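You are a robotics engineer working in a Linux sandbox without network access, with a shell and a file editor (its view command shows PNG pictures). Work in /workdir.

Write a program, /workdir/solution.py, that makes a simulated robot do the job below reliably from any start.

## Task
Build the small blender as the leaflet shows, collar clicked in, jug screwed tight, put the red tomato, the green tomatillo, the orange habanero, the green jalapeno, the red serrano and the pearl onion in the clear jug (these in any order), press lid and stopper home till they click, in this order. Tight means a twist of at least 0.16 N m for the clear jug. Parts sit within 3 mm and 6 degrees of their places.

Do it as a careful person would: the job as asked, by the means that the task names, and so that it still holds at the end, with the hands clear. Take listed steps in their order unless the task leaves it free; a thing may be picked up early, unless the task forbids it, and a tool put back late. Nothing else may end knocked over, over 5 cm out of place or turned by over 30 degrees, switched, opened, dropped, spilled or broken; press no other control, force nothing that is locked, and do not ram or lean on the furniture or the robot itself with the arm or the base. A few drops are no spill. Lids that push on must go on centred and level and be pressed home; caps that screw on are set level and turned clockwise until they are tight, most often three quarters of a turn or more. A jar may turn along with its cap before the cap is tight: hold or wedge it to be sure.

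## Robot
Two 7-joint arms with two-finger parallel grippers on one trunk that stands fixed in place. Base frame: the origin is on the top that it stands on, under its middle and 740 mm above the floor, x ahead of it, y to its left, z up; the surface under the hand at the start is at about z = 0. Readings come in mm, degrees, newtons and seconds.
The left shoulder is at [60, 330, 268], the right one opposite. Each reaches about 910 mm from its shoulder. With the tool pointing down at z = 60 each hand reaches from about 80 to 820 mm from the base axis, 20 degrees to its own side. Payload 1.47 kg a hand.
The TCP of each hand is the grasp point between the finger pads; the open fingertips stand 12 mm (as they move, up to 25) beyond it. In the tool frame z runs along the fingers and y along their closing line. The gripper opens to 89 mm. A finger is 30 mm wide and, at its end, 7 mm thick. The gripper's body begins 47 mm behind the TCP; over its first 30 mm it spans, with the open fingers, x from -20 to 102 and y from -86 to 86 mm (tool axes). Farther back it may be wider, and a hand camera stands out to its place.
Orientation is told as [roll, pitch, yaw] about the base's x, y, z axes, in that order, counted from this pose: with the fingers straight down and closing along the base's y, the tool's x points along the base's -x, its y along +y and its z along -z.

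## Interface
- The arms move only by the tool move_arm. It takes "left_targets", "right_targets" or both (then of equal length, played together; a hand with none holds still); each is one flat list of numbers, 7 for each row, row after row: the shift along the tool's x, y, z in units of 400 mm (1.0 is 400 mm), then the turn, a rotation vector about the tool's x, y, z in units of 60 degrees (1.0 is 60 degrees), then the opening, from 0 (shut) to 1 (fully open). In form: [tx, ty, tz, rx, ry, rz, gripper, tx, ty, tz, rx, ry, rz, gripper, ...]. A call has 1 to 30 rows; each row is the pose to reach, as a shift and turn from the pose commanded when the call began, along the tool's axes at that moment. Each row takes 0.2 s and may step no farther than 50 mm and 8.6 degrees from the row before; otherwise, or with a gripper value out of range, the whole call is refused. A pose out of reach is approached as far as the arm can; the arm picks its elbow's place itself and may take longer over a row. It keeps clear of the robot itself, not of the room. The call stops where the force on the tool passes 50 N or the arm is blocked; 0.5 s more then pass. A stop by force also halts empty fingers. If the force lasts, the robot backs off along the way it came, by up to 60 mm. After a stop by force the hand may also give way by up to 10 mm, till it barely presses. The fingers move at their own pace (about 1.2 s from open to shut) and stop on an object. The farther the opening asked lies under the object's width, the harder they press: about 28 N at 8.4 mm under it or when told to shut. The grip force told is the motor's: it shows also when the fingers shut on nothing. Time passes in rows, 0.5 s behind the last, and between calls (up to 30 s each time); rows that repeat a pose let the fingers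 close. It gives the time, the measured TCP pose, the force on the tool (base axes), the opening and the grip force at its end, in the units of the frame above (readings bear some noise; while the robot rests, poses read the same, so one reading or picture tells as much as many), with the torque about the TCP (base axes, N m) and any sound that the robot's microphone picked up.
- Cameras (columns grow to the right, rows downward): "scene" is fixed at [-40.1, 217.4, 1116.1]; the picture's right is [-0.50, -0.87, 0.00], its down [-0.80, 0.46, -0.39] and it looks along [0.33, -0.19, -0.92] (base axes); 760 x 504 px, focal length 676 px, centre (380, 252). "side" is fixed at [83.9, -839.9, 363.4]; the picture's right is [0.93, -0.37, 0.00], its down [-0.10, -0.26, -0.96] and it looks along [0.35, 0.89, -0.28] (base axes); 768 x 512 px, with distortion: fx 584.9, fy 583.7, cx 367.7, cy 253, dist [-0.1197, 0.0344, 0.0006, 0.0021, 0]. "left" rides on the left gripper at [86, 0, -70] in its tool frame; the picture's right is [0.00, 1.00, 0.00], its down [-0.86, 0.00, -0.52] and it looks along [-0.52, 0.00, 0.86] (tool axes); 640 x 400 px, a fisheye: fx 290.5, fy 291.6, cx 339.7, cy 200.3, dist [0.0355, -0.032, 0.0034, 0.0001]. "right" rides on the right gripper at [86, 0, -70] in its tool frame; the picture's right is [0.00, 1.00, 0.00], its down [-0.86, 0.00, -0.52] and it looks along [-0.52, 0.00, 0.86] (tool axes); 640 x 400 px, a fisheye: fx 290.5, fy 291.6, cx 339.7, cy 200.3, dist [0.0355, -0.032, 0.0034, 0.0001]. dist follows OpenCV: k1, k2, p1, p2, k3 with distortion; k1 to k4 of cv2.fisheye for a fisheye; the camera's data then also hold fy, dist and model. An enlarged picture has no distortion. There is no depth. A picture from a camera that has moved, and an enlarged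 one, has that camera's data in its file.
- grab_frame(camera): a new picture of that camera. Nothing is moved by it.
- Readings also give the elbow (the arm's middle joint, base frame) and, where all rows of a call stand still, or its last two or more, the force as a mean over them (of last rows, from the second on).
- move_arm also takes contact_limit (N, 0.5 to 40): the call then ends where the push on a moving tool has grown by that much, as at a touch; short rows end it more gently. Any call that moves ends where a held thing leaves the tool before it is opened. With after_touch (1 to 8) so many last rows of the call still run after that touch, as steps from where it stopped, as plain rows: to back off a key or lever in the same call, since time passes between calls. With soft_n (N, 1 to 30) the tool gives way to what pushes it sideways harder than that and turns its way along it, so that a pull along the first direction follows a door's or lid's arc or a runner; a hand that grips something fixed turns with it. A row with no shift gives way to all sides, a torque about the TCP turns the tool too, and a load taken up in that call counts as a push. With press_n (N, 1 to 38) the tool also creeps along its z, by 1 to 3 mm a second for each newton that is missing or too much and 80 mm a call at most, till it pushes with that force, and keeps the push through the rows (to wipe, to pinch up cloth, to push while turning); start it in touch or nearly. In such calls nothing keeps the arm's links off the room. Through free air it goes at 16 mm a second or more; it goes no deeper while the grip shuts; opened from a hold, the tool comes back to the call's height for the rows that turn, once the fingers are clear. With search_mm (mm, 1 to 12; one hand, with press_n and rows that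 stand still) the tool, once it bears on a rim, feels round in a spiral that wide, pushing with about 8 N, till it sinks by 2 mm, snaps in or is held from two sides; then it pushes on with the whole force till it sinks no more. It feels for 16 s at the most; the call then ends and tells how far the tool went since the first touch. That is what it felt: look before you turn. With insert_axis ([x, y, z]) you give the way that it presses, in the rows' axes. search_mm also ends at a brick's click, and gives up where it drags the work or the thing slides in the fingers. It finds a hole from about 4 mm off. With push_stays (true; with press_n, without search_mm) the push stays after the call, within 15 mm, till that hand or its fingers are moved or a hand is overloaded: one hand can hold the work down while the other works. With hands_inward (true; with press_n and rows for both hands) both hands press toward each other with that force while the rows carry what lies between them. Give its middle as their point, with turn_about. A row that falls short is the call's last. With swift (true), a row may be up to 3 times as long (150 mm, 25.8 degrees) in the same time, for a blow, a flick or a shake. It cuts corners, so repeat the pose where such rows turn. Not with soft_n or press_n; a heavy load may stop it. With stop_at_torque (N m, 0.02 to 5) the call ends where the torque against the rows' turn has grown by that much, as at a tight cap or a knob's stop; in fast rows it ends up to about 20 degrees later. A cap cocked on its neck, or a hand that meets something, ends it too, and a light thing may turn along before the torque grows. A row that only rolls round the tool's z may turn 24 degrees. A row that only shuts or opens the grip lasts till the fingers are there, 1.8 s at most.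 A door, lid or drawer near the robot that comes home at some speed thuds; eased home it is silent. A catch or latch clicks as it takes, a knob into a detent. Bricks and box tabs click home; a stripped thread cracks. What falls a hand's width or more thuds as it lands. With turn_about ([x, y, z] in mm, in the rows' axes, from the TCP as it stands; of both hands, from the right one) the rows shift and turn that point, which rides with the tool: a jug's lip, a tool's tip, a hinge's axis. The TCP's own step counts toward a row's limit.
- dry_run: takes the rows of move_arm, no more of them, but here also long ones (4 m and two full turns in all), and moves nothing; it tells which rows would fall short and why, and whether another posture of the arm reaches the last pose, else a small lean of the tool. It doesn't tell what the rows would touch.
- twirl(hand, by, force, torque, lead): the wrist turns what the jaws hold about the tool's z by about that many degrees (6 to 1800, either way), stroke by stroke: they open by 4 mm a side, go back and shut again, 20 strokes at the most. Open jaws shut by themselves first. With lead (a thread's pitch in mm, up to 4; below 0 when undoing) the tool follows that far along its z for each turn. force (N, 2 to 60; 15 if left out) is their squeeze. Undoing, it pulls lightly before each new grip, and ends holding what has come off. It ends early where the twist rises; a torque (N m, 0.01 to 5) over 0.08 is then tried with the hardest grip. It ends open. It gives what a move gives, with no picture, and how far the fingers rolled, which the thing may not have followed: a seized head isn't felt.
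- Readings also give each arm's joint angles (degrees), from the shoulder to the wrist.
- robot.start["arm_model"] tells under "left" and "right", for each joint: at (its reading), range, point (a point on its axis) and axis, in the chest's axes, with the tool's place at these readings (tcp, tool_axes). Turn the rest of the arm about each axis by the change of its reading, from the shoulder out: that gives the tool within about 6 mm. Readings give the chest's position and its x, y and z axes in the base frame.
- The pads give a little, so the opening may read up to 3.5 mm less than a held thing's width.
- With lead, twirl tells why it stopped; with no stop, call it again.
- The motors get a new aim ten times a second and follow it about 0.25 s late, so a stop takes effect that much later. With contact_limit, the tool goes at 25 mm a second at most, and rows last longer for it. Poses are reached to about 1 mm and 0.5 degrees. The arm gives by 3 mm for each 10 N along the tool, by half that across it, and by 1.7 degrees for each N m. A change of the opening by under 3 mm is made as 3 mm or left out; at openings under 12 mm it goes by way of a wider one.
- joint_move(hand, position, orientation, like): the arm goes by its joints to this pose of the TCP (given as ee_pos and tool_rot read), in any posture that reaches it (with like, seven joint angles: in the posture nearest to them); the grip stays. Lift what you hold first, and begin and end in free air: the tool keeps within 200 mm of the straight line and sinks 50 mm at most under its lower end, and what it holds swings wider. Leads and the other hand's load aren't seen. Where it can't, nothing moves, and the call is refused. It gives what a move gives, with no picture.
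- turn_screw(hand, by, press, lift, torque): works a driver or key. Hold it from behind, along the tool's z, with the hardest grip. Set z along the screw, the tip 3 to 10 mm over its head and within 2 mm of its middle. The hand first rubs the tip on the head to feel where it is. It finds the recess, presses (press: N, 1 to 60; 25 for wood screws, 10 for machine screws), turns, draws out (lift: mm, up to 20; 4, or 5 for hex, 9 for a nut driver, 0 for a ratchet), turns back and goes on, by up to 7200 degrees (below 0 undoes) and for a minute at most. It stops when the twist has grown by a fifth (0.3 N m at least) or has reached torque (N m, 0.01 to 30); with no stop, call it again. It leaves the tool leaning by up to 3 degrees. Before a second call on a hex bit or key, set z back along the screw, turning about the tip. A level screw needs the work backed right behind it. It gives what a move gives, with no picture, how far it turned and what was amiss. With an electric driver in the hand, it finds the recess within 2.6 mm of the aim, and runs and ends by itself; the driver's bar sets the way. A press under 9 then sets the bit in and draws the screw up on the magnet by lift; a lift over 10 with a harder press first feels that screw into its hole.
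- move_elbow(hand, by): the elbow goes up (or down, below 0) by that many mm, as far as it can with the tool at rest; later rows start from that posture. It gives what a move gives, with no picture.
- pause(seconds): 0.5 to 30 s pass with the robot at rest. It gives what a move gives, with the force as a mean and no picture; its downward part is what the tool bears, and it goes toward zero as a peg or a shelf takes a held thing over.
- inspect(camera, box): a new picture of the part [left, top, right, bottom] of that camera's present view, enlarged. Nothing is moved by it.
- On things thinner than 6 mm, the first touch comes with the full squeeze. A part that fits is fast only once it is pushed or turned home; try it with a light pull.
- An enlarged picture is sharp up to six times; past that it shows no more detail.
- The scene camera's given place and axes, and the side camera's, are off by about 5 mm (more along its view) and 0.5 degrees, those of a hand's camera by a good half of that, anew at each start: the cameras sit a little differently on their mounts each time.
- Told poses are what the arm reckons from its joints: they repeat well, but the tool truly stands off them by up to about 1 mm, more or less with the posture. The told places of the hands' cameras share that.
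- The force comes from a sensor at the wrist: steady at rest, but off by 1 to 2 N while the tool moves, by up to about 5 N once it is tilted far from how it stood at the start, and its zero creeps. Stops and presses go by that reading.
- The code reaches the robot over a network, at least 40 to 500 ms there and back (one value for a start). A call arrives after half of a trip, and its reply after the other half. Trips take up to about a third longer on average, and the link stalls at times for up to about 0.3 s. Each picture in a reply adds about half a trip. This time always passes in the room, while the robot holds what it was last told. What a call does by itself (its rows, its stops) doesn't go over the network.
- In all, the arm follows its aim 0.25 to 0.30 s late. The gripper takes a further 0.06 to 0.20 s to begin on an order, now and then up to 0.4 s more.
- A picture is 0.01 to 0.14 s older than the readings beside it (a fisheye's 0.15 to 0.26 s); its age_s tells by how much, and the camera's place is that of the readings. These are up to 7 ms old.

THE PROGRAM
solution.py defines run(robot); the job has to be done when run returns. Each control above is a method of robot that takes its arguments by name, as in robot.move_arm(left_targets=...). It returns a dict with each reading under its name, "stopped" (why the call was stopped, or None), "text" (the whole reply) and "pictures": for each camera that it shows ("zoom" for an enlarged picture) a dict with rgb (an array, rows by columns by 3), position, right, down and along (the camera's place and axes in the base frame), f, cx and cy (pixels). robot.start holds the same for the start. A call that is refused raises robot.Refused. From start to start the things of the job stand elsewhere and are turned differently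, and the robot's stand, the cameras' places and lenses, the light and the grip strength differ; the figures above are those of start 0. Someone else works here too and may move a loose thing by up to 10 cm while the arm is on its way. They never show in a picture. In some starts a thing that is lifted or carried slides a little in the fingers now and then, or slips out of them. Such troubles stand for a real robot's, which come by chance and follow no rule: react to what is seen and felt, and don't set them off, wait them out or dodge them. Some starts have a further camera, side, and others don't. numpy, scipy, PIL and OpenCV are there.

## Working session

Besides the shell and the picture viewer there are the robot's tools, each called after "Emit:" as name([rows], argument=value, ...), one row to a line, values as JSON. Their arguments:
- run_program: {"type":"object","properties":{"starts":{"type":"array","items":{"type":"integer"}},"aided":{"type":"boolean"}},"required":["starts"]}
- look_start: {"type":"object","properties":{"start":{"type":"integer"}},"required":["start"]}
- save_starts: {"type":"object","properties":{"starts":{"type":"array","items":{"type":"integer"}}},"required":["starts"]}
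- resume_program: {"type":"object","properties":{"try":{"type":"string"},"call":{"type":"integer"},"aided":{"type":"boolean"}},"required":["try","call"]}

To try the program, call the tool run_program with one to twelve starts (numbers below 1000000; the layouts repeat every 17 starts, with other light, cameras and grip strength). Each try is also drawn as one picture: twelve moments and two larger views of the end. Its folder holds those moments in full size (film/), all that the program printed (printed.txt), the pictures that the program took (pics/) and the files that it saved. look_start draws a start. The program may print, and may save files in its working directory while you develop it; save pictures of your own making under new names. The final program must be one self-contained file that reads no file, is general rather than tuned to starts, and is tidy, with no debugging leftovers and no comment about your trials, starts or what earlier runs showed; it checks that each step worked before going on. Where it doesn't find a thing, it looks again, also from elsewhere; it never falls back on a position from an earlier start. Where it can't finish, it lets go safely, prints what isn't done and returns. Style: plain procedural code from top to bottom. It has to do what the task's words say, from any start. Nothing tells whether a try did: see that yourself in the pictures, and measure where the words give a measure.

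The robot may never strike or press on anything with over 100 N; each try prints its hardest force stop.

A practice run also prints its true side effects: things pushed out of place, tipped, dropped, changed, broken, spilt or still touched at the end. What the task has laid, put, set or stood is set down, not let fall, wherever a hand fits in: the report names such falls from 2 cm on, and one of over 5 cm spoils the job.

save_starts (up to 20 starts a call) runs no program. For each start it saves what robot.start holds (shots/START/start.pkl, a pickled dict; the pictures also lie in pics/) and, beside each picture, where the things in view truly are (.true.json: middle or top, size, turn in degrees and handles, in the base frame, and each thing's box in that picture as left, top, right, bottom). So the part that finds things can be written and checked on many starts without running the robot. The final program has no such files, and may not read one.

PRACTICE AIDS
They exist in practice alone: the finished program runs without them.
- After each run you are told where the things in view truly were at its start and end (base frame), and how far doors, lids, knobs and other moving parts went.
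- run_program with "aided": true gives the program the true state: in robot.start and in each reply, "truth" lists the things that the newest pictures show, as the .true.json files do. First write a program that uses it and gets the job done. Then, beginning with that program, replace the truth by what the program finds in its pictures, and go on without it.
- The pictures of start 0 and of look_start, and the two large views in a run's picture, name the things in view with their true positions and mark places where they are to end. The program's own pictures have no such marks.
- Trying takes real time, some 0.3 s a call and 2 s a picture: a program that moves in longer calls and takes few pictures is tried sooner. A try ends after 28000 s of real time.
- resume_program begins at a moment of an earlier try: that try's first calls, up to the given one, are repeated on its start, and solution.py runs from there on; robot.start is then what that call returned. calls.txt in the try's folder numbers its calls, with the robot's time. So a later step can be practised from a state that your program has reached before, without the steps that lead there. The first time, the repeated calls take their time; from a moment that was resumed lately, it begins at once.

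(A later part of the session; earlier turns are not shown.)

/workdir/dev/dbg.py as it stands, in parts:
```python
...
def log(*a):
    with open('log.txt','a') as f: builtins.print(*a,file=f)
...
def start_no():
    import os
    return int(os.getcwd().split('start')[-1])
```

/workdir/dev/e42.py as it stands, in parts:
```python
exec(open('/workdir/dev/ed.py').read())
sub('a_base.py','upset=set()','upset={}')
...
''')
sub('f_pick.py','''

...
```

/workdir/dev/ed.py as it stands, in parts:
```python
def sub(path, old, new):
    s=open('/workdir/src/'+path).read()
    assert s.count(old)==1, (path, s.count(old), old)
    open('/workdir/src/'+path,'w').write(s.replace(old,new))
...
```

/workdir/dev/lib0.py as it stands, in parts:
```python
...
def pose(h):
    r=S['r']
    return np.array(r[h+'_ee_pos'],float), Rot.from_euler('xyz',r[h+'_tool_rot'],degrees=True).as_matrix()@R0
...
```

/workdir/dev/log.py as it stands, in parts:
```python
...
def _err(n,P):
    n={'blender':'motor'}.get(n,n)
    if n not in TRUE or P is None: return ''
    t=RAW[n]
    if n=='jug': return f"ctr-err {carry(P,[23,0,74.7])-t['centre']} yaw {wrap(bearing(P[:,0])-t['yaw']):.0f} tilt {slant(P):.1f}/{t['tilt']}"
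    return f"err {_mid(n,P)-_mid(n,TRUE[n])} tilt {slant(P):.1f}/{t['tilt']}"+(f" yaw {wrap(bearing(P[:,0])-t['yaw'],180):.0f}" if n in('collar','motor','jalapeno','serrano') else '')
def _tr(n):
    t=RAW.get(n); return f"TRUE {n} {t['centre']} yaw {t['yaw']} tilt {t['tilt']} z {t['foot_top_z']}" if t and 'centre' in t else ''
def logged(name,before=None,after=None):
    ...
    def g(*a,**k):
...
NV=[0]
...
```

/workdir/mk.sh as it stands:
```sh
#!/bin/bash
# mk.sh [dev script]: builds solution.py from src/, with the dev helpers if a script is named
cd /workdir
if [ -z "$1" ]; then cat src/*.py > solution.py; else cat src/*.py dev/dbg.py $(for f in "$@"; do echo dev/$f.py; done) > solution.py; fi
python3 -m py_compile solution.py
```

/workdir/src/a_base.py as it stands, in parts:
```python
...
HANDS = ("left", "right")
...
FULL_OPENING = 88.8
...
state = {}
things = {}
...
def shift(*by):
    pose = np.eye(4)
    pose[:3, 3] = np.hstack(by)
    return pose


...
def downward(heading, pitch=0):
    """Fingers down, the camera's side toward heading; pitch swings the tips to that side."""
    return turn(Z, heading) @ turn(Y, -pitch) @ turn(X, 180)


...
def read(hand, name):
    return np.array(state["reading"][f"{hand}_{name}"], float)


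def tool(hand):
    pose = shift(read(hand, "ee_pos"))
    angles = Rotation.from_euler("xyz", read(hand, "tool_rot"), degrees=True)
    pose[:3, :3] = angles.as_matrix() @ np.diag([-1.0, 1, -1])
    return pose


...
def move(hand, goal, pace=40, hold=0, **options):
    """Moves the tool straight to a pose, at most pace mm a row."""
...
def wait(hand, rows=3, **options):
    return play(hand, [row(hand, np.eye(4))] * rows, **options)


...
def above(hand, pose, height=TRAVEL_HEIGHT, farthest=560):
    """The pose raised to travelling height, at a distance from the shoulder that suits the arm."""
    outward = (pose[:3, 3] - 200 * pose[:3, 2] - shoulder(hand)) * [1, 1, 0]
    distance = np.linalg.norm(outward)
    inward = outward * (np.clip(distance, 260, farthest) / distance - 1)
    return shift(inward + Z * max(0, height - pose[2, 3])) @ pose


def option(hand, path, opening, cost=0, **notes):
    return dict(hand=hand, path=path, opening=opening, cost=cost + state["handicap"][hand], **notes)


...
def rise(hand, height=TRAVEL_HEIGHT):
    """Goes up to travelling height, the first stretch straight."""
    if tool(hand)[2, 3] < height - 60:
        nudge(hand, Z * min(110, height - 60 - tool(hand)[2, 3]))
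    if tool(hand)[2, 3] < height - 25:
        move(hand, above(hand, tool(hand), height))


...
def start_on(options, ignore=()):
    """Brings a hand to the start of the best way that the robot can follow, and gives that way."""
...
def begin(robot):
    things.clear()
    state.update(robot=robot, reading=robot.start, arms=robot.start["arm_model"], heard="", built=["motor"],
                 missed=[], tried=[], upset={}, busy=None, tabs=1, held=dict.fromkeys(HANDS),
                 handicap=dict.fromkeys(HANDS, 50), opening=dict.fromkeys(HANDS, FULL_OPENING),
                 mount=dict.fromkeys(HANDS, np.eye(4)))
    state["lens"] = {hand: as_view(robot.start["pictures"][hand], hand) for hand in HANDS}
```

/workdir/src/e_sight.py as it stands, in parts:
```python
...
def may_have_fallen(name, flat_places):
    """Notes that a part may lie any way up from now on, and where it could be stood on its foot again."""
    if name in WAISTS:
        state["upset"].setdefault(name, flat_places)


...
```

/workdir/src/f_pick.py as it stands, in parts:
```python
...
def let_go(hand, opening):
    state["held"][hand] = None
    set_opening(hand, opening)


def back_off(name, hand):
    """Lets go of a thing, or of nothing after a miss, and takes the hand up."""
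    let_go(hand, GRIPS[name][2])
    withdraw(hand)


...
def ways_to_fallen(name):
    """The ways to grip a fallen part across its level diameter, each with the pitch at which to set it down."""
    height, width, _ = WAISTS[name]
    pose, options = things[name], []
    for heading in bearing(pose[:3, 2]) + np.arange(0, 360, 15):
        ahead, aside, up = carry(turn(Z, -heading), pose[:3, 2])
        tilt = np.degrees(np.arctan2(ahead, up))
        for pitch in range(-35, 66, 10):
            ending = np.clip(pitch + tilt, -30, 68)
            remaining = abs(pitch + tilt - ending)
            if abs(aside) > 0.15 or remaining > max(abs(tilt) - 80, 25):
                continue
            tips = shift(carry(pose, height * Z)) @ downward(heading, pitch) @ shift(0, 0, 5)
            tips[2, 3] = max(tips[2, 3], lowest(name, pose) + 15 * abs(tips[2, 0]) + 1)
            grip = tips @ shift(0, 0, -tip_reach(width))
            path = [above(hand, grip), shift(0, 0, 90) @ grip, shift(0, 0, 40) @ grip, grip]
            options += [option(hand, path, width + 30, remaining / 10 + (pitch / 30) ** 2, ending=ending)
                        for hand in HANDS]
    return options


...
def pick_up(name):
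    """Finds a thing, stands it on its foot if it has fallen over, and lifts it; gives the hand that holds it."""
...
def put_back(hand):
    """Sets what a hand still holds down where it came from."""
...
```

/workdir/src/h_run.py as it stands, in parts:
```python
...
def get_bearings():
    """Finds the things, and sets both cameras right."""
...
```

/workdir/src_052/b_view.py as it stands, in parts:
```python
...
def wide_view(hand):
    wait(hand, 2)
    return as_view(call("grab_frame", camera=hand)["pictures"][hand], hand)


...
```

```bash
cd /workdir && cat src/g_place.py src/h_run.py; cat dev/dbg.py; cat dev/ed.py; cat dev/sh.sh dev/scan.sh
```

```text
# ---------------------------------------------------------------- setting in place

# Heights over the table of a part's foot: when let go, when just clear of its seat, and while it is lined up.
SEATS = {"collar": (93, 106, 135), "rotor": (86, 104, 135), "gasket": (116, 132, 152), "jug": (109, 115, 130),
         "lid": (247, 257, 315), "stopper": (266, 278, 305)}
RIM_HEIGHT = 254


def seat_for(name, held, yaw):
    """The tool's pose when a thing is where it is to be let go.

    The fingers don't fit into the collar, so the gasket's free side is dipped down to its seat.
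    """
    if name in VEGETABLES:
        return shift(axis_point(RIM_HEIGHT - 29)) @ downward(yaw)
    centre = axis_point(SEATS[name][0])
    pose = shift(centre) @ turn(Z, yaw + bearing(things["motor"][:3, 0])) @ np.linalg.inv(held)
    if name == "gasket":
        free = unit(pose[:3, 1] * [1, 1, 0]) * np.sign(held[1, 3])
        pose = shift(centre - 22.4 * free) @ turn(np.cross(Z, free), 16) @ shift(24 * free - centre) @ pose
    return pose


def orbited(pose, by):
    centre = axis_point(pose[2, 3])
    return shift(centre) @ turn(Z, by) @ shift(-centre) @ pose


def ways_to_seat(name, hand, held):
    options, height = [], 270 if name in ("collar", "rotor", "gasket") else TRAVEL_HEIGHT
    for yaw in (0, 180) if name == "collar" else range(0, 360, 15):
        pose = seat_for(name, held, yaw)
        hover = shift(0, 0, 90 if name in VEGETABLES else SEATS[name][2] - SEATS[name][0]) @ pose
        path = [above(hand, hover, height), hover, pose] + [orbited(pose, by) for by in (-35, -70) if name == "jug"]
        options.append(option(hand, path, GRIPS[name][1], yaw=yaw))
    return options


def bring(name, hand, checked):
    """Carries a thing over its seat, and gives the way taken and the tool's pose for letting go, or None.

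    With checked, the other hand has just measured the blender, so it may be hidden from this one.
    """
    way = start_on(ways_to_seat(name, hand, state["held"][hand][1]), state["built"])
    before = axis_point(0)
    if not way or hangs_loose(name, hand) or not (name == "jug" or sight_blender(hand, 110) or checked):
        return None
    if apart(axis_point(0), before) > 5:
        return None
    state["tried"].append(way)
    if not move(hand, shift(0, 0, 25) @ way["path"][1]) or touch(hand, way["path"][1], 6):
        return None
    if not (sight_hanging_jug(hand) if name == "jug" else sight_blender(hand, 5) or checked):
        return None
    if name not in (*VEGETABLES, "jug"):
        sight_load(hand)
    return seat_for(name, state["held"][hand][1], way["yaw"])


def feel_in(name, hand, height):
    """Slides a part round a widening spiral under a light push until the tool has sunk below that height."""
    axes, centre = tool(hand)[:3, :3], carry(np.linalg.inv(tool(hand)), axis_point(SEATS[name][0]))
    angles = np.arange(73) * np.pi / 6
    offsets = 0.1 * angles[:, None] * np.transpose([np.cos(angles), np.sin(angles), 0 * angles]) @ axes
    wiggles = 7 * np.sin(0.8 * angles) * (name == "collar")
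    for first in range(0, 72, 6):
        if tool(hand)[2, 3] < height:
            break
        rows = [row(hand, shift(offsets[i] - offsets[first]) @ turn(axes[2], wiggles[i] - wiggles[first]))
                for i in range(first + 1, first + 7)]
        play(hand, rows, turn_about=centre.tolist(), insert_axis=(-axes[2]).tolist(), press_n=2, soft_n=3)
    return tool(hand)[2, 3] < height


def lower(name, hand, goal):
    """Lowers a thing into its place, feeling for the way in if it lands on an edge; true once it is in."""
    if name in VEGETABLES:
        move(hand, shift(0, 0, 60) @ goal)
        touch(hand, goal, 4)
        return tool(hand)[2, 3] < goal[2, 3] + 15
    rest, clear, hover = SEATS[name]
    state["heard"] = ""
    ready = shift(0, 0, clear - rest) @ goal
    if not move(hand, shift(0, 0, hover - rest) @ goal, 15) or touch(hand, ready, 6) or not settle(hand, ready):
        return False
    touched = touch(hand, shift(0, 0, rest - clear - 6) @ tool(hand))
    if name == "gasket":
        return tool(hand)[2, 3] < goal[2, 3] + 10
    if not (touched and feel_in(name, hand, goal[2, 3] + (1.7 if name == "jug" else 2.5))):
        return False
    return name != "jug" or catch_thread(hand)


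def release(name, hand):
    """Lets go of a thing that is in its place."""
    if name in VEGETABLES:
        let_go(hand, state["opening"][hand] + 6)
    else:
        yaw = bearing((tool(hand) @ state["held"][hand][1])[:3, 0])
        things[name] = shift(axis_point(SEATS[name][0] - 1)) @ turn(Z, yaw)
        nudge(hand, 0.5 * Z)
        let_go(hand, GRIPS[name][1] + {"gasket": 3.5, "jug": 22}.get(name, 11))
    state["built"].append(name)


def put_in(name):
    """Takes a thing to its place in the blender and lets go of it there; gives the hand, still at that place.

    A thing that won't go in, or that hangs loose, is put back and gripped afresh.
    """
    for _ in range(5):
        try:
            hand, lost = pick_up(name), False
            for _ in range(4):
                if hangs_loose(name, hand):
                    break
                if lost:
                    find_blender([other(hand)])
                    slide_back([other(hand)])
                goal = bring(name, hand, lost)
                lost = goal is None
                if goal is not None and lower(name, hand, goal):
                    release(name, hand)
                    return hand
            put_back(hand)
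        except Slipped:
            hand = next(hand for hand in HANDS if state["held"][hand])
            fall, source = (pose @ state["held"][hand][1] for pose in (tool(hand), state["origin"]))
            if name in VEGETABLES and apart(fall[:, 3], axis_point(0)) < 25:
                release(name, hand)
                return hand
            print(f"The {name} slipped out of the hand.")
            state["spotted"][name] = [(2, shift(pose[:2, 3], 20)) for pose in (fall, source)]
            may_have_fallen(name, [source])
            back_off(name, hand)
    raise Trouble(f"the {name} didn't get into its place")


def sight_gasket(hand):
    """Looks into the collar and gives the gasket's pose."""
    for aside in 0, 50, -50:
        view = look_at(axis_point(100), [hand], 170, aside, 5) and sight_blender(hand, 8)
        if view:
            hanging = [shift(axis_point(106)) @ tilt @ shift(0, 0, -2) for tilt in tipped(12, 8)[1:]]
            pose, support = measure("gasket", [shift(axis_point(100)), *hanging], view, 1.5, 1.5)
            if support > 0.3:
                return pose
        else:
            find_blender([hand])
    raise Trouble("the gasket doesn't show in the collar")


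def tamp_gasket(pose):
    """Presses the raised side of a hanging gasket down with the corner of one fingertip; gives the hand."""
    options = []
    for aside in range(-75, 76, 15):
        for side in 1, -1:
            tip = (shift(axis_point(103)) @ turn(Z, bearing(-pose[:3, 2]) + aside - side * 90)
                   @ shift(-2.5, side * 29.5, 0) @ downward(0, 35) @ shift(15, 0, -tip_reach(12)))
            options += [option(hand, [above(hand, tip), shift(0, 0, 40) @ tip, tip], 12, (aside / 15) ** 2)
                        for hand in HANDS]
    way = start_on(options, state["built"])
    if not way:
        raise Trouble("the gasket hangs out of reach")
    hand, (_, over, tip) = way["hand"], way["path"]
    state["tried"].append(way)
    set_opening(hand, 12)
    move(hand, over)
    settle(hand, shift(0, 0, 15) @ tip)
    touch(hand, tip)
    wait(hand, 10, press_n=13, insert_axis=(-tip[2, :3]).tolist())
    move(hand, over, 8)
    withdraw(hand)
    return hand


def press_home(name, hand, height, opening):
    """Presses a part's face at that height down with the fingertips, harder step by step, until it clicks."""
    heading = bearing(tool(hand)[:3, 0])
    nudge(hand, 30 * Z, pace=10)
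    set_opening(hand, opening)
    for off in 0, 40, -40:
        pose = shift(axis_point(height + tip_reach(opening))) @ downward(heading + off)
        move(hand, shift(0, 0, 28) @ pose)
        settle(hand, shift(0, 0, 8) @ pose)
        touch(hand, shift(0, 0, -2) @ pose)
        for push in range(6, 37, 5):
            wait(hand, 4, press_n=push, soft_n=2)
            if "snap" in state["heard"] or "click" in state["heard"]:
                return withdraw(hand)
        nudge(hand, 28 * Z, pace=5)
    raise Trouble(f"the {name} didn't click home")


# ---------------------------------------------------------------- screwing the jug on

def twist(hand):
    """The torque with which the jug resists a clockwise turn, in N m, plus the sensor's offset."""
    lever = (tool(hand)[:3, 3] - axis_point(RIM_HEIGHT)) / 1000
    return (read(hand, "ft_torque") + np.cross(lever, force(hand)))[2]


def orbit(hand, by, **options):
    """Turns the held jug about its axis while pressing it down lightly; gives how far the hand turned."""
    start = tool(hand)
    up, count = start[2, :3], int(abs(by) / 4.01) + 1
    rows = [row(hand, turn(up, by * min(i / count, 1))) for i in range(1, count + 4)]
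    centre = carry(np.linalg.inv(start), axis_point(112))
    play(hand, rows, turn_about=centre.tolist(), insert_axis=(-up).tolist(), press_n=2, **options)
    return rotation_of(tool(hand) @ np.linalg.inv(start))[2]


def catch_thread(hand):
    """Gives the jug a first part turn and tries it with a light pull; true if the thread holds it."""
    turned = sum(orbit(hand, -20, soft_n=2, stop_at_torque=0.2) for _ in range(3))
    pose = tool(hand)
    if touch(hand, shift(0, 0, 7) @ pose, 4):
        move(hand, pose, 2, hold=1)
        return True
    move(hand, orbited(tool(hand), -turned / 2))
    move(hand, orbited(tool(hand), -turned / 2))
    return False


def rim_pinch(around, heading):
    return things["jug"] @ turn(Z, around) @ shift(49.8, 0, 147.3) @ turn(Y, 5) @ downward(heading)


def stroke(hand):
    """Pinches the jug's wall and turns it clockwise as far as the arm goes; true once it is tight.

    It is tight when the twist is far over what is asked, or has been well over it for a good part of the stroke.
    """
    wait(hand)
    offset, rest, turned, twists = twist(hand), force(hand), 0, [0]
    if not 3 < set_opening(hand, 0) < 9:
        return False
    while turned < (130 if twists[-1] < 0.1 else 160) and len(twists) < 45:
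        if twists[-1] < 0.1 and np.linalg.norm((force(hand) - rest)[:2]) > 3:
            wait(hand, 4, soft_n=1)
        by = orbit(hand, -10 if twists[-1] < 0.1 else -3)
        things["jug"] = shift(0, 0, max(by / 55, 104 - things["jug"][2, 3])) @ orbited(things["jug"], by)
        turned -= by
        twists.append(twist(hand) - offset)
        if min(twists[-2:]) > 0.38 or np.sum(np.greater(twists, 0.2)) > 7:
            return True
    return False


def screw_tight():
    """Turns the jug clockwise by its rim, stroke by stroke, until the twist shows that it is tight."""
    for _ in range(7):
        options = []
        for around in range(40, 321, 20):
            for heading in 90, -90:
                pose = rim_pinch(around, heading)
                path = [shift(0, 0, 70) @ pose, *(orbited(pose, -by) for by in range(0, 141, 35))]
                options += [option(hand, [above(hand, path[0]), *path], 30, pinch=(around, heading)) for hand in HANDS]
        way = start_on(options, state["built"])
        hand, before = way and way["hand"], axis_point(0)
        if not (way and sight_blender(hand, 110) and apart(axis_point(0), before) < 10
                and move(hand, way["path"][1]) and sight_blender(hand, 8)):
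            find_blender(HANDS)
            continue
        set_opening(hand, 30)
        settle(hand, shift(0, 0, 25) @ rim_pinch(*way["pinch"]), 0.6)
        tight = not touch(hand, rim_pinch(*way["pinch"])) and stroke(hand)
        set_opening(hand, 30)
        withdraw(hand)
        if tight:
            things["jug"][2, 3] = 104
            return
    raise Trouble("the jug didn't come tight")


# ---------------------------------------------------------------- the job

def get_bearings():
    """Finds the things, and sets both cameras right."""
    for hand in HANDS:
        rise(hand)
    survey()
    stands = leads("motor")
    locate("motor")
    state["stand"] = min(stands or [things["motor"]], key=lambda place: apart(place[:, 3], axis_point(0)))
    for name in LOOKS:
        assume(name)
    for attempt in range(9):
        waiting = sorted(filter(state["handicap"].get, HANDS), key=lambda hand: apart(shoulder(hand), axis_point(0)))
        if len(waiting) < 2:
            slide_back(HANDS)
        if not waiting:
            break
        hand = waiting[-1] if attempt % 3 == 2 else waiting[0]
        if calibrate(hand):
            state["handicap"][hand] = 0
        else:
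            locate("motor")
    if len(waiting) == 2:
        raise Trouble("the motor unit couldn't be measured")
    locate("jug")


def fit_collar():
    press_home("collar", put_in("collar"), 97, 6)


def fit_rotor():
    withdraw(put_in("rotor"))


def fit_gasket():
    hand = put_in("gasket")
    nudge(hand, 40 * Z, pace=8)
    withdraw(hand)
    state["tried"].clear()
    for _ in range(10):
        pose = sight_gasket(hand)
        if slant(pose) < 6 and pose[2, 3] < 102.5:
            return
        hand = tamp_gasket(pose)
    raise Trouble("the gasket wouldn't lie flat")


def fit_jug():
    withdraw(put_in("jug"))
    screw_tight()


def add_vegetable(name):
    withdraw(put_in(name))


def fit_lid():
    press_home("lid", put_in("lid"), 260, 62)


def fit_stopper():
    press_home("stopper", put_in("stopper"), 290, 6)


def run(robot):
    begin(robot)
    steps = [
        ("looking the table over", get_bearings),
        ("clicking the collar in", fit_collar),
        ("setting the rotor in", fit_rotor),
        ("laying the gasket in", fit_gasket),
        ("screwing the jug on", fit_jug),
        *((f"putting the {name} in", lambda name=name: add_vegetable(name)) for name in VEGETABLES),
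        ("pressing the lid home", fit_lid),
        ("pressing the stopper home", fit_stopper),
    ]
    try:
        while steps:
            state["tried"].clear()
            steps[0][1]()
            steps.pop(0)
        print("The blender is built, filled and closed.")
    except (Trouble, robot.Refused) as trouble:
        print(f"Stopped because {trouble}. Not done: {', '.join(what for what, _ in steps)}.")
    for hand in HANDS:
        if state["held"][hand]:
            put_back(hand)
        park(hand)


# ======== dev only
import sys,pickle,time
sys.path.insert(0,'/workdir/dev')
from gt import true_poses, truth_file, TN
np.set_printoptions(precision=2,suppress=True,linewidth=200)
import builtins
def log(*a):
    with open('log.txt','a') as f: builtins.print(*a,file=f)
LOG=[]; TRUE={}; TAG=['']; RAW={}
_call=call
DRIFT={}; VERB=[0]
class _Proxy:
    def __init__(s,r): s.r=r; s.Refused=r.Refused; s.start=r.start
    def __getattr__(s,name):
        def f(**k):
            r=getattr(s.r,name)(**k)
            t=r.get('truth')
            if t:
                t=t['things'] if isinstance(t,dict) else t
                TRUE.update(true_poses(t)); RAW.update({TN.get(x['name'],x['name']):x for x in t}); now={TN.get(x['name']) for x in t}
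            if 'left_ee_pos' not in r: return r
            state['reading']=r
            quiet=r['stopped'] and (('contact_limit' in k and 'force on th' in r['stopped']) or ('left the tool' in r['stopped'] and not any(state['held'].values())))
            if (r['stopped'] and not quiet) or 'out of reach' in r['text'] or r.get('heard'):
                log(f"      [{name} t={r['time_s']} stop={str(r['stopped'])[:70]} reach={'out of reach' in r['text']} heard={r.get('heard')}]")
            for h in HANDS:
                if not state['held'][h]: continue
                n=state['held'][h][0]
                if not t or n not in now: continue
                rel=carry(np.linalg.inv(tool(h)),RAW[n]['centre']); key=(h,n,id(state['origin']))
                if key not in DRIFT: DRIFT[key]=REL0.get(h,rel)
                if np.linalg.norm(rel-DRIFT[key])>(3.5 if n=='jug' else 1.9) or VERB[0]:
                    log(f"{r['time_s']:6.0f}       DRIFT {n} {name} {TAG[-1]} z={tool(h)[2,3]:.0f} by {(rel-DRIFT[key]).round(1)} w={read(h,'grip_width')} f={read(h,'grasp_force')}"); DRIFT[key]=rel
            return r
        return f
REL0={}
_has_hold=has_hold
def has_hold(hand,name):
    if not state['held'][hand] and name in RAW: REL0[hand]=carry(np.linalg.inv(tool(hand)),RAW[name]['centre']); log(f"{state['reading']['time_s']:6.0f}       gripped {name} w={read(hand,'grip_width')} f={read(hand,'grasp_force')} rel {REL0[hand].round(1)}")
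    return _has_hold(hand,name)
def call(name,**k):
    if not isinstance(state['robot'],_Proxy): state['robot']=_Proxy(state['robot'])
    return _call(name,**k)
def keep(v,tag,**k):
    d=dict(v); d['rgb']=cv2.imencode('.png',np.ascontiguousarray(v['rgb']))[1]; d.update(tag=tag,true=dict(TRUE),raw=dict(RAW),mount=state['mount'][v['hand']].copy(),width=float(read(v['hand'],'grip_width')),**k)
    with open('views.pkl','ab') as f: pickle.dump(d,f)
    return v
def start_no():
    import os
    return int(os.getcwd().split('start')[-1])
def sub(path, old, new):
    s=open('/workdir/src/'+path).read()
    assert s.count(old)==1, (path, s.count(old), old)
    open('/workdir/src/'+path,'w').write(s.replace(old,new))
def func(path, name, new):
    """replace top-level function by new text"""
    import re
    s=open('/workdir/src/'+path).read()
    a=s.index('\ndef '+name+'(')+1
    m=re.search(r'\n\n\n',s[a:]); b=a+m.start()+1 if m else len(s)
    new=new.strip('\n')
    open('/workdir/src/'+path,'w').write(s[:a]+(new+'\n'+s[b:] if new else s[b+2:]))
#!/bin/bash
# sh.sh run_dir [from] [to] : compact log
awk -v a=${2:-0} -v b=${3:-99999} '{t=($1+0>0)?$1+0:t} t>=a && t<=b' /workdir/runs/$1/log.txt | grep -v "reaches\|start_on : [lr]\|measure blender\|measure motor" | sed 's/TRUE //g; s/  */ /g; s/\.0\([], ]\)/\1/g' | cut -c1-${W:-140}
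#!/bin/bash
for r in /workdir/runs/$1_start${2:-*}; do echo "== $r"; grep "DRIFT\|LOOSE\|BACKOFF\|False\|stop=[^N]\|NO \|find_blender\|feel_in\|SLID\|swing.*near" $r/log.txt | grep -v "touch.*False\|stroke.*False\|torque grew\|heard=snap" | sed 's/TRUE //; s/\.0\([], ]\)/\1/g; s/  */ /g; s/ from \[.*//' | cut -c1-${W:-140} | uniq | head -${N:-30}; echo "tamps $(grep -c tamp_gasket $r/log.txt)"; done
```

```bash
cd /workdir && cat > dev/e43.py <<'EOF'
exec(open('/workdir/dev/ed.py').read())
sub('f_pick.py','''            path = [above(hand, grip), shift(0, 0, 90) @ grip, shift(0, 0, 40) @ grip, grip]
            options += [option(hand, path, width + 30, remaining / 10 + (pitch / 30) ** 2, ending=ending)
                        for hand in HANDS]
''','''            path, cost = [shift(0, 0, 90) @ grip, shift(0, 0, 40) @ grip, grip], remaining / 10 + (pitch / 30) ** 2
            options += [option(hand, [above(hand, grip), *path], width + 30, cost, ending=ending) for hand in HANDS]
''')
EOF
python3 dev/e43.py
cat >> dev/log.py <<'EOF'
logged('sight_fallen',after=lambda r,n,*a:f"#{NV[0]} {r} {_err(n,things.get(n))} {_tr(n)}")
logged('turn_up',after=lambda r,n:_tr(n)); logged('set_down',before=lambda n,h,p:log('   set_down pitch',p,'w',read(h,'grip_width'),_tr(n)),after=lambda r,n,*a:_tr(n))
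EOF
cat > dev/f2.py <<'EOF'
# dev: tumbles parts and rights them
_grips=grips
def tumble(name,rng):
    global grips
    grips=lambda n:[(g,c+ (0 if np.cross(g[:3,1],g[:3,2])[2]<-0.3 else 20)) for g,c in _grips(n)]
    try: hand=pick_up(name)
    finally: grips=_grips
    o=state['origin'][:3,3]; src=state['origin']@state['held'][hand][1]
    pitch=rng.choice([75,85,95]); z=rng.uniform(110,170)
    xy=o[:2]+rng.uniform(-25,25,2)
    opts=[]
    for h in range(0,360,15):
        P=shift(xy,z)@downward(h,pitch); opts.append(option(hand,[above(hand,P,330),P],60))
    w=start_on(opts)
    if w: move(hand,w['path'][1])
    fall=tool(hand)@state['held'][hand][1]
    let_go(hand,FULL_OPENING); wait(hand,10); rise(hand); wide_view(hand)
    log('TUMBLED',name,bool(w),pitch,_tr(name))
    state["spotted"][name] = [(2, shift(pose[:2, 3], 20)) for pose in (fall, src)]
    may_have_fallen(name,[src])
def run(robot):
    begin(robot); get_bearings(); rng=np.random.default_rng(start_no())
    for name in ('collar','rotor','stopper'):
        try:
            state['tried'].clear()
            tumble(name,rng)
            state['tried'].clear()
            hand=pick_up(name)
            wide_view(hand)
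            log('RESULT',name,'held',_tr(name),_err(name,tool(hand)@state['held'][hand][1]))
            put_back(hand)
        except Exception:
            log('RESULT',name,'FAIL',_tr(name),traceback.format_exc())
            for h in HANDS:
                if state['held'][h]: back_off(name,h)
EOF
./mk.sh log f2 && echo ok
```

```text
ok
```

Emit:
run_program(starts=[1,2,3,4,5,6], aided=true)

```text
start 1: the program ran to its end; ended at 1244 s after 662 calls; force stops 0; side effects: none; picture: runs/054_start1/film.png
truly, at the start (base frame, mm): teal motor unit middle [402.0, -176.0, 52.0], turned 10.0 degrees; steel rotor middle [468.0, 58.0, 27.0], turned 179.0 degrees; red gasket middle [295.0, 72.0, 18.0], turned -89.0 degrees; black jug collar middle [203.0, 32.0, 10.0], turned -56.0 degrees; clear jug middle [456.0, 194.0, 44.0], turned -78.0 degrees; red tomato middle [264.0, -424.0, 26.0], turned 103.0 degrees; mini jug top [494.0, 225.0, 50.0], turned -78.0 degrees; green tomatillo middle [232.0, -488.0, 23.0], turned 103.0 degrees; orange habanero middle [326.0, -455.0, 23.0], turned 103.0 degrees; green jalapeno middle [399.0, -491.0, 16.0], turned 161.0 degrees; red serrano middle [368.0, -555.0, 14.0], turned 142.0 degrees; pearl onion middle [295.0, -519.0, 24.0], turned 63.0 degrees; teal jug lid middle [214.0, -603.0, 22.0], turned -117.0 degrees; black lid stopper middle [339.0, -644.0, 20.0], turned -117.0 degrees; blender leaflet middle [630.0, -158.0, 133.0], turned -90.0 degrees; yellow prep board middle [376.0, 88.0, 10.0], turned -89.0 degrees
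truly, at the end (base frame, mm): teal motor unit middle [402.0, -176.0, 52.0], turned 10.0 degrees; steel rotor middle [432.0, 42.0, 27.0], turned -4.0 degrees; red gasket middle [295.0, 72.0, 18.0], turned -89.0 degrees; black jug collar middle [10.0, 122.0, 29.0], turned 157.0 degrees; clear jug middle [457.0, 194.0, 45.0], turned -78.0 degrees; red tomato middle [264.0, -424.0, 26.0], turned 103.0 degrees; mini jug top [494.0, 224.0, 51.0], turned -78.0 degrees; green tomatillo middle [232.0, -488.0, 23.0], turned 103.0 degrees; orange habanero middle [326.0, -455.0, 23.0], turned 103.0 degrees; green jalapeno middle [399.0, -491.0, 16.0], turned 161.0 degrees; red serrano middle [368.0, -555.0, 14.0], turned 142.0 degrees; pearl onion middle [295.0, -519.0, 24.0], turned 63.0 degrees; teal jug lid middle [214.0, -603.0, 22.0], turned -117.0 degrees; black lid stopper middle [278.0, -662.0, 20.0], turned 64.0 degrees; grey prep board middle [302.0, -563.0, 4.0], turned -117.0 degrees; striped tortilla cloth middle [330.0, 358.0, 18.0], its own corners [[436.0, 322.0, 4.0], [384.0, 402.0, 7.0], [282.0, 331.0, 8.0], [367.0, 354.0, 22.0]], 19% lying open

start 2: the program ran to its end; ended at 784 s after 417 calls; force stops 0; side effects: none; picture: runs/054_start2/film.png
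truly, at the start (base frame, mm): teal motor unit middle [319.0, -125.0, 52.0], turned -70.0 degrees; steel rotor middle [382.0, 153.0, 27.0], turned -86.0 degrees; red gasket middle [224.0, 132.0, 18.0], turned -90.0 degrees; black jug collar middle [417.0, 61.0, 18.0], turned 84.0 degrees; clear jug middle [230.0, 275.0, 43.0], turned 90.0 degrees; red tomato middle [204.0, -608.0, 26.0], turned -146.0 degrees; mini jug top [187.0, 254.0, 50.0], turned 90.0 degrees; green tomatillo middle [275.0, -615.0, 23.0], turned -146.0 degrees; orange habanero middle [210.0, -538.0, 23.0], turned -146.0 degrees; green jalapeno middle [217.0, -458.0, 16.0], turned -88.0 degrees; red serrano middle [289.0, -464.0, 14.0], turned -107.0 degrees; pearl onion middle [281.0, -545.0, 24.0], turned 174.0 degrees; teal jug lid middle [389.0, -590.0, 22.0], turned -6.0 degrees; black lid stopper middle [382.0, -459.0, 20.0], turned -6.0 degrees; blender leaflet middle [566.0, -129.0, 133.0], turned -91.0 degrees; yellow prep board middle [306.0, 147.0, 10.0], turned -90.0 degrees
truly, at the end (base frame, mm): teal motor unit middle [319.0, -125.0, 52.0], turned -70.0 degrees; steel rotor middle [348.0, 80.0, 27.0], turned 127.0 degrees; red gasket middle [223.0, 132.0, 18.0], turned -90.0 degrees; black jug collar middle [460.0, 80.0, 31.0], turned -98.0 degrees; clear jug middle [230.0, 275.0, 43.0], turned 90.0 degrees; red tomato middle [204.0, -608.0, 26.0], turned -146.0 degrees; mini jug top [187.0, 254.0, 51.0], turned 90.0 degrees; green tomatillo middle [275.0, -615.0, 23.0], turned -146.0 degrees; orange habanero middle [210.0, -538.0, 23.0], turned -146.0 degrees; green jalapeno middle [217.0, -458.0, 16.0], turned -88.0 degrees; red serrano middle [289.0, -464.0, 14.0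], turned -107.0 degrees; pearl onion middle [281.0, -545.0, 24.0], turned 174.0 degrees; teal jug lid middle [389.0, -590.0, 22.0], turned -6.0 degrees; black lid stopper middle [372.0, -401.0, 20.0], turned 80.0 degrees; striped tortilla cloth middle [280.0, 408.0, 18.0], its own corners [[386.0, 372.0, 4.0], [334.0, 452.0, 7.0], [232.0, 381.0, 8.0], [317.0, 404.0, 22.0]], 19% lying open; window handle middle [729.0, -543.0, 534.0], turned to 0.0 degrees (shut 0.0, open 90.0)
truly, parts that move: window handle turns from 0 (shut) to 90 (open) degrees: 0 at the start, 0 to 0 on the way, 0 at the end

start 3: the program ran to its end; ended at 737 s after 375 calls; force stops 0; side effects: none; picture: runs/054_start3/film.png
truly, at the start (base frame, mm): teal motor unit middle [318.0, -246.0, 52.0], turned 13.0 degrees; steel rotor middle [378.0, -38.0, 28.0], turned -88.0 degrees; red gasket middle [294.0, 31.0, 18.0], turned -88.0 degrees; black jug collar middle [476.0, -44.0, 18.0], turned -79.0 degrees; clear jug middle [330.0, 157.0, 44.0], turned 159.0 degrees; red tomato middle [248.0, -745.0, 26.0], turned -95.0 degrees; mini jug top [335.0, 108.0, 50.0], turned 159.0 degrees; green tomatillo middle [299.0, -694.0, 23.0], turned -95.0 degrees; orange habanero middle [199.0, -696.0, 23.0], turned -95.0 degrees; green jalapeno middle [140.0, -641.0, 16.0], turned -36.0 degrees; red serrano middle [189.0, -589.0, 14.0], turned -55.0 degrees; pearl onion middle [248.0, -646.0, 24.0], turned -134.0 degrees; teal jug lid middle [350.0, -590.0, 22.0], turned 45.0 degrees; black lid stopper middle [244.0, -513.0, 20.0], turned 46.0 degrees; yellow prep board middle [376.0, 48.0, 10.0], turned -88.0 degrees; grey prep board middle [255.0, -601.0, 4.0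], turned 46.0 degrees
truly, at the end (base frame, mm): teal motor unit middle [349.0, -200.0, 52.0], turned 11.0 degrees; steel rotor middle [307.0, -12.0, 27.0], turned 86.0 degrees; red gasket middle [294.0, 32.0, 18.0], turned -87.0 degrees; black jug collar middle [482.0, -33.0, 18.0], turned 141.0 degrees; clear jug middle [330.0, 157.0, 44.0], turned 159.0 degrees; red tomato middle [248.0, -745.0, 26.0], turned -95.0 degrees; mini jug top [334.0, 109.0, 51.0], turned 159.0 degrees; green tomatillo middle [299.0, -694.0, 23.0], turned -95.0 degrees; orange habanero middle [199.0, -696.0, 23.0], turned -95.0 degrees; green jalapeno middle [140.0, -641.0, 16.0], turned -36.0 degrees; red serrano middle [190.0, -589.0, 14.0], turned -55.0 degrees; pearl onion middle [248.0, -646.0, 24.0], turned -134.0 degrees; teal jug lid middle [350.0, -590.0, 22.0], turned 46.0 degrees; black lid stopper middle [203.0, -555.0, 20.0], turned -27.0 degrees; grey prep board middle [255.0, -601.0, 4.0], turned 46.0 degrees; striped tortilla cloth middle [330.0, 308.0, 18.0], its own corners [[436.0, 272.0, 4.0], [385.0, 352.0, 7.0], [282.0, 281.0, 8.0], [368.0, 304.0, 22.0]], 19% lying open
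truly, parts that move: window handle turns from 0 (shut) to 90 (open) degrees: 0 at the start, 0 to 0 on the way, 0 at the end

start 4: the program ran to its end; ended at 718 s after 389 calls; force stops 0; side effects: none; picture: runs/054_start4/film.png
truly, at the start (base frame, mm): teal motor unit middle [324.0, 84.0, 52.0], turned -179.0 degrees; steel rotor middle [437.0, 295.0, 27.0], turned -40.0 degrees; red gasket middle [288.0, 330.0, 18.0], turned -90.0 degrees; black jug collar middle [318.0, 247.0, 18.0], turned -109.0 degrees; clear jug middle [431.0, 444.0, 44.0], turned 2.0 degrees; red tomato middle [476.0, -370.0, 26.0], turned -17.0 degrees; mini jug top [408.0, 487.0, 50.0], turned 2.0 degrees; green tomatillo middle [437.0, -309.0, 23.0], turned -17.0 degrees; orange habanero middle [418.0, -408.0, 23.0], turned -17.0 degrees; green jalapeno middle [351.0, -452.0, 16.0], turned 41.0 degrees; red serrano middle [311.0, -393.0, 14.0], turned 22.0 degrees; pearl onion middle [379.0, -349.0, 24.0], turned -57.0 degrees; teal jug lid middle [347.0, -236.0, 22.0], turned 123.0 degrees; black lid stopper middle [248.0, -324.0, 20.0], turned 123.0 degrees; yellow prep board middle [370.0, 345.0, 10.0], turned -90.0 degrees; blender leaflet middle [628.0, 102.0, 133.0], turned -91.0 degrees
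truly, at the end (base frame, mm): teal motor unit middle [324.0, 84.0, 52.0], turned -179.0 degrees; steel rotor middle [419.0, 357.0, 27.0], turned 114.0 degrees; red gasket middle [288.0, 330.0, 18.0], turned -90.0 degrees; black jug collar middle [325.0, 208.0, 37.0], turned 85.0 degrees; clear jug middle [431.0, 444.0, 44.0], turned 2.0 degrees; red tomato middle [476.0, -370.0, 26.0], turned -17.0 degrees; mini jug top [408.0, 487.0, 50.0], turned 2.0 degrees; green tomatillo middle [437.0, -309.0, 23.0], turned -17.0 degrees; orange habanero middle [418.0, -408.0, 23.0], turned -17.0 degrees; green jalapeno middle [351.0, -452.0, 16.0], turned 41.0 degrees; red serrano middle [311.0, -393.0, 14.0], turned 22.0 degrees; pearl onion middle [379.0, -349.0, 24.0], turned -57.0 degrees; teal jug lid middle [347.0, -236.0, 22.0], turned 123.0 degrees; black lid stopper middle [263.0, -379.0, 20.0], turned 105.0 degrees; striped tortilla cloth middle [330.0, 608.0, 18.0], its own corners [[436.0, 572.0, 4.0], [384.0, 652.0, 7.0], [282.0, 581.0, 8.0], [367.0, 604.0, 22.0]], 19% lying open; grey prep board middle [337.0, -332.0, 4.0], turned 123.0 degrees
truly, parts that move: window handle turns from 0 (shut) to 90 (open) degrees: 0 at the start, 0 to 0 on the way, 0 at the end

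start 5: the program ran to its end; ended at 745 s after 407 calls; force stops 0; side effects: none; picture: runs/054_start5/film.png
truly, at the start (base frame, mm): teal motor unit middle [304.0, -250.0, 52.0], turned -42.0 degrees; steel rotor middle [273.0, 5.0, 27.0], turned -134.0 degrees; red gasket middle [238.0, 80.0, 18.0], turned -90.0 degrees; black jug collar middle [405.0, 126.0, 18.0], turned -93.0 degrees; clear jug middle [330.0, 233.0, 45.0], turned -174.0 degrees; red tomato middle [370.0, -463.0, 26.0], turned 123.0 degrees; mini jug top [353.0, 191.0, 56.0], turned -174.0 degrees; green tomatillo middle [362.0, -535.0, 23.0], turned 123.0 degrees; orange habanero middle [439.0, -471.0, 23.0], turned 123.0 degrees; green jalapeno middle [519.0, -479.0, 16.0], turned -178.0 degrees; red serrano middle [512.0, -550.0, 14.0], turned 162.0 degrees; pearl onion middle [431.0, -541.0, 24.0], turned 83.0 degrees; teal jug lid middle [385.0, -649.0, 22.0], turned -97.0 degrees; black lid stopper middle [516.0, -644.0, 20.0], turned -97.0 degrees; window handle middle [729.0, -593.0, 534.0], turned to 0.0 degrees (shut 0.0, open 90.0); grey prep board middle [453.0, -581.0, 4.0], turned -97.0 degrees
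truly, at the end (base frame, mm): teal motor unit middle [304.0, -250.0, 52.0], turned -42.0 degrees; steel rotor middle [225.0, -34.0, 27.0], turned -79.0 degrees; red gasket middle [238.0, 80.0, 18.0], turned -90.0 degrees; black jug collar middle [546.0, 158.0, 10.0], turned 159.0 degrees; clear jug middle [330.0, 233.0, 45.0], turned -174.0 degrees; red tomato middle [370.0, -463.0, 26.0], turned 123.0 degrees; mini jug top [353.0, 191.0, 56.0], turned -174.0 degrees; green tomatillo middle [362.0, -535.0, 23.0], turned 123.0 degrees; orange habanero middle [439.0, -471.0, 23.0], turned 123.0 degrees; green jalapeno middle [519.0, -479.0, 16.0], turned -178.0 degrees; red serrano middle [512.0, -550.0, 14.0], turned 162.0 degrees; pearl onion middle [431.0, -541.0, 24.0], turned 83.0 degrees; teal jug lid middle [385.0, -649.0, 22.0], turned -97.0 degrees; black lid stopper middle [557.0, -606.0, 26.0], turned -68.0 degrees; window handle middle [729.0, -593.0, 534.0], turned to 0.0 degrees (shut 0.0, open 90.0); grey prep board middle [453.0, -581.0, 4.0], turned -97.0 degrees
truly, parts that move: window handle turns from 0 (shut) to 90 (open) degrees: 0 at the start, 0 to 0 on the way, 0 at the end; window sash turns from 0 (shut) to 80 (open) degrees: 0 at the start, 0 to 0 on the way, 0 at the end

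start 6: the program ran to its end; ended at 532 s after 316 calls; force stops 0; side effects: none; picture: runs/054_start6/film.png
truly, at the start (base frame, mm): teal motor unit middle [389.0, -196.0, 52.0], turned -80.0 degrees; steel rotor middle [326.0, 60.0, 27.0], turned -49.0 degrees; red gasket middle [288.0, 145.0, 18.0], turned -93.0 degrees; black jug collar middle [460.0, 57.0, 18.0], turned -27.0 degrees; clear jug middle [389.0, 247.0, 44.0], turned 145.0 degrees; red tomato middle [517.0, -432.0, 26.0], turned 36.0 degrees; mini jug top [382.0, 199.0, 50.0], turned 145.0 degrees; green tomatillo middle [445.0, -428.0, 23.0], turned 36.0 degrees; orange habanero middle [513.0, -502.0, 23.0], turned 36.0 degrees; green jalapeno middle [509.0, -582.0, 16.0], turned 94.0 degrees; red serrano middle [437.0, -579.0, 14.0], turned 75.0 degrees; pearl onion middle [442.0, -498.0, 24.0], turned -4.0 degrees; teal jug lid middle [333.0, -457.0, 22.0], turned 176.0 degrees; black lid stopper middle [344.0, -588.0, 20.0], turned 176.0 degrees; grey prep board middle [404.0, -521.0, 4.0], turned 176.0 degrees; blender leaflet middle [629.0, -124.0, 133.0], turned -89.0 degrees
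truly, at the end (base frame, mm): teal motor unit middle [389.0, -196.0, 52.0], turned -80.0 degrees; steel rotor middle [279.0, 84.0, 27.0], turned -22.0 degrees; red gasket middle [288.0, 145.0, 18.0], turned -93.0 degrees; black jug collar middle [458.0, 54.0, 18.0], turned -5.0 degrees; clear jug middle [389.0, 248.0, 44.0], turned 145.0 degrees; red tomato middle [517.0, -432.0, 26.0], turned 36.0 degrees; mini jug top [382.0, 200.0, 51.0], turned 145.0 degrees; green tomatillo middle [445.0, -428.0, 23.0], turned 36.0 degrees; orange habanero middle [513.0, -502.0, 23.0], turned 36.0 degrees; green jalapeno middle [509.0, -582.0, 16.0], turned 94.0 degrees; red serrano middle [437.0, -579.0, 14.0], turned 75.0 degrees; pearl onion middle [442.0, -498.0, 24.0], turned -4.0 degrees; teal jug lid middle [333.0, -457.0, 22.0], turned 176.0 degrees; black lid stopper middle [271.0, -637.0, 20.0], turned -13.0 degrees; striped tortilla cloth middle [330.0, 408.0, 18.0], its own corners [[436.0, 372.0, 4.0], [385.0, 452.0, 7.0], [282.0, 381.0, 8.0], [368.0, 404.0, 22.0]], 19% lying open; grey prep board middle [404.0, -521.0, 4.0], turned 176.0 degrees
truly, parts that move: window handle turns from 0 (shut) to 90 (open) degrees: 0 at the start, 0 to 0 on the way, 0 at the end
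```

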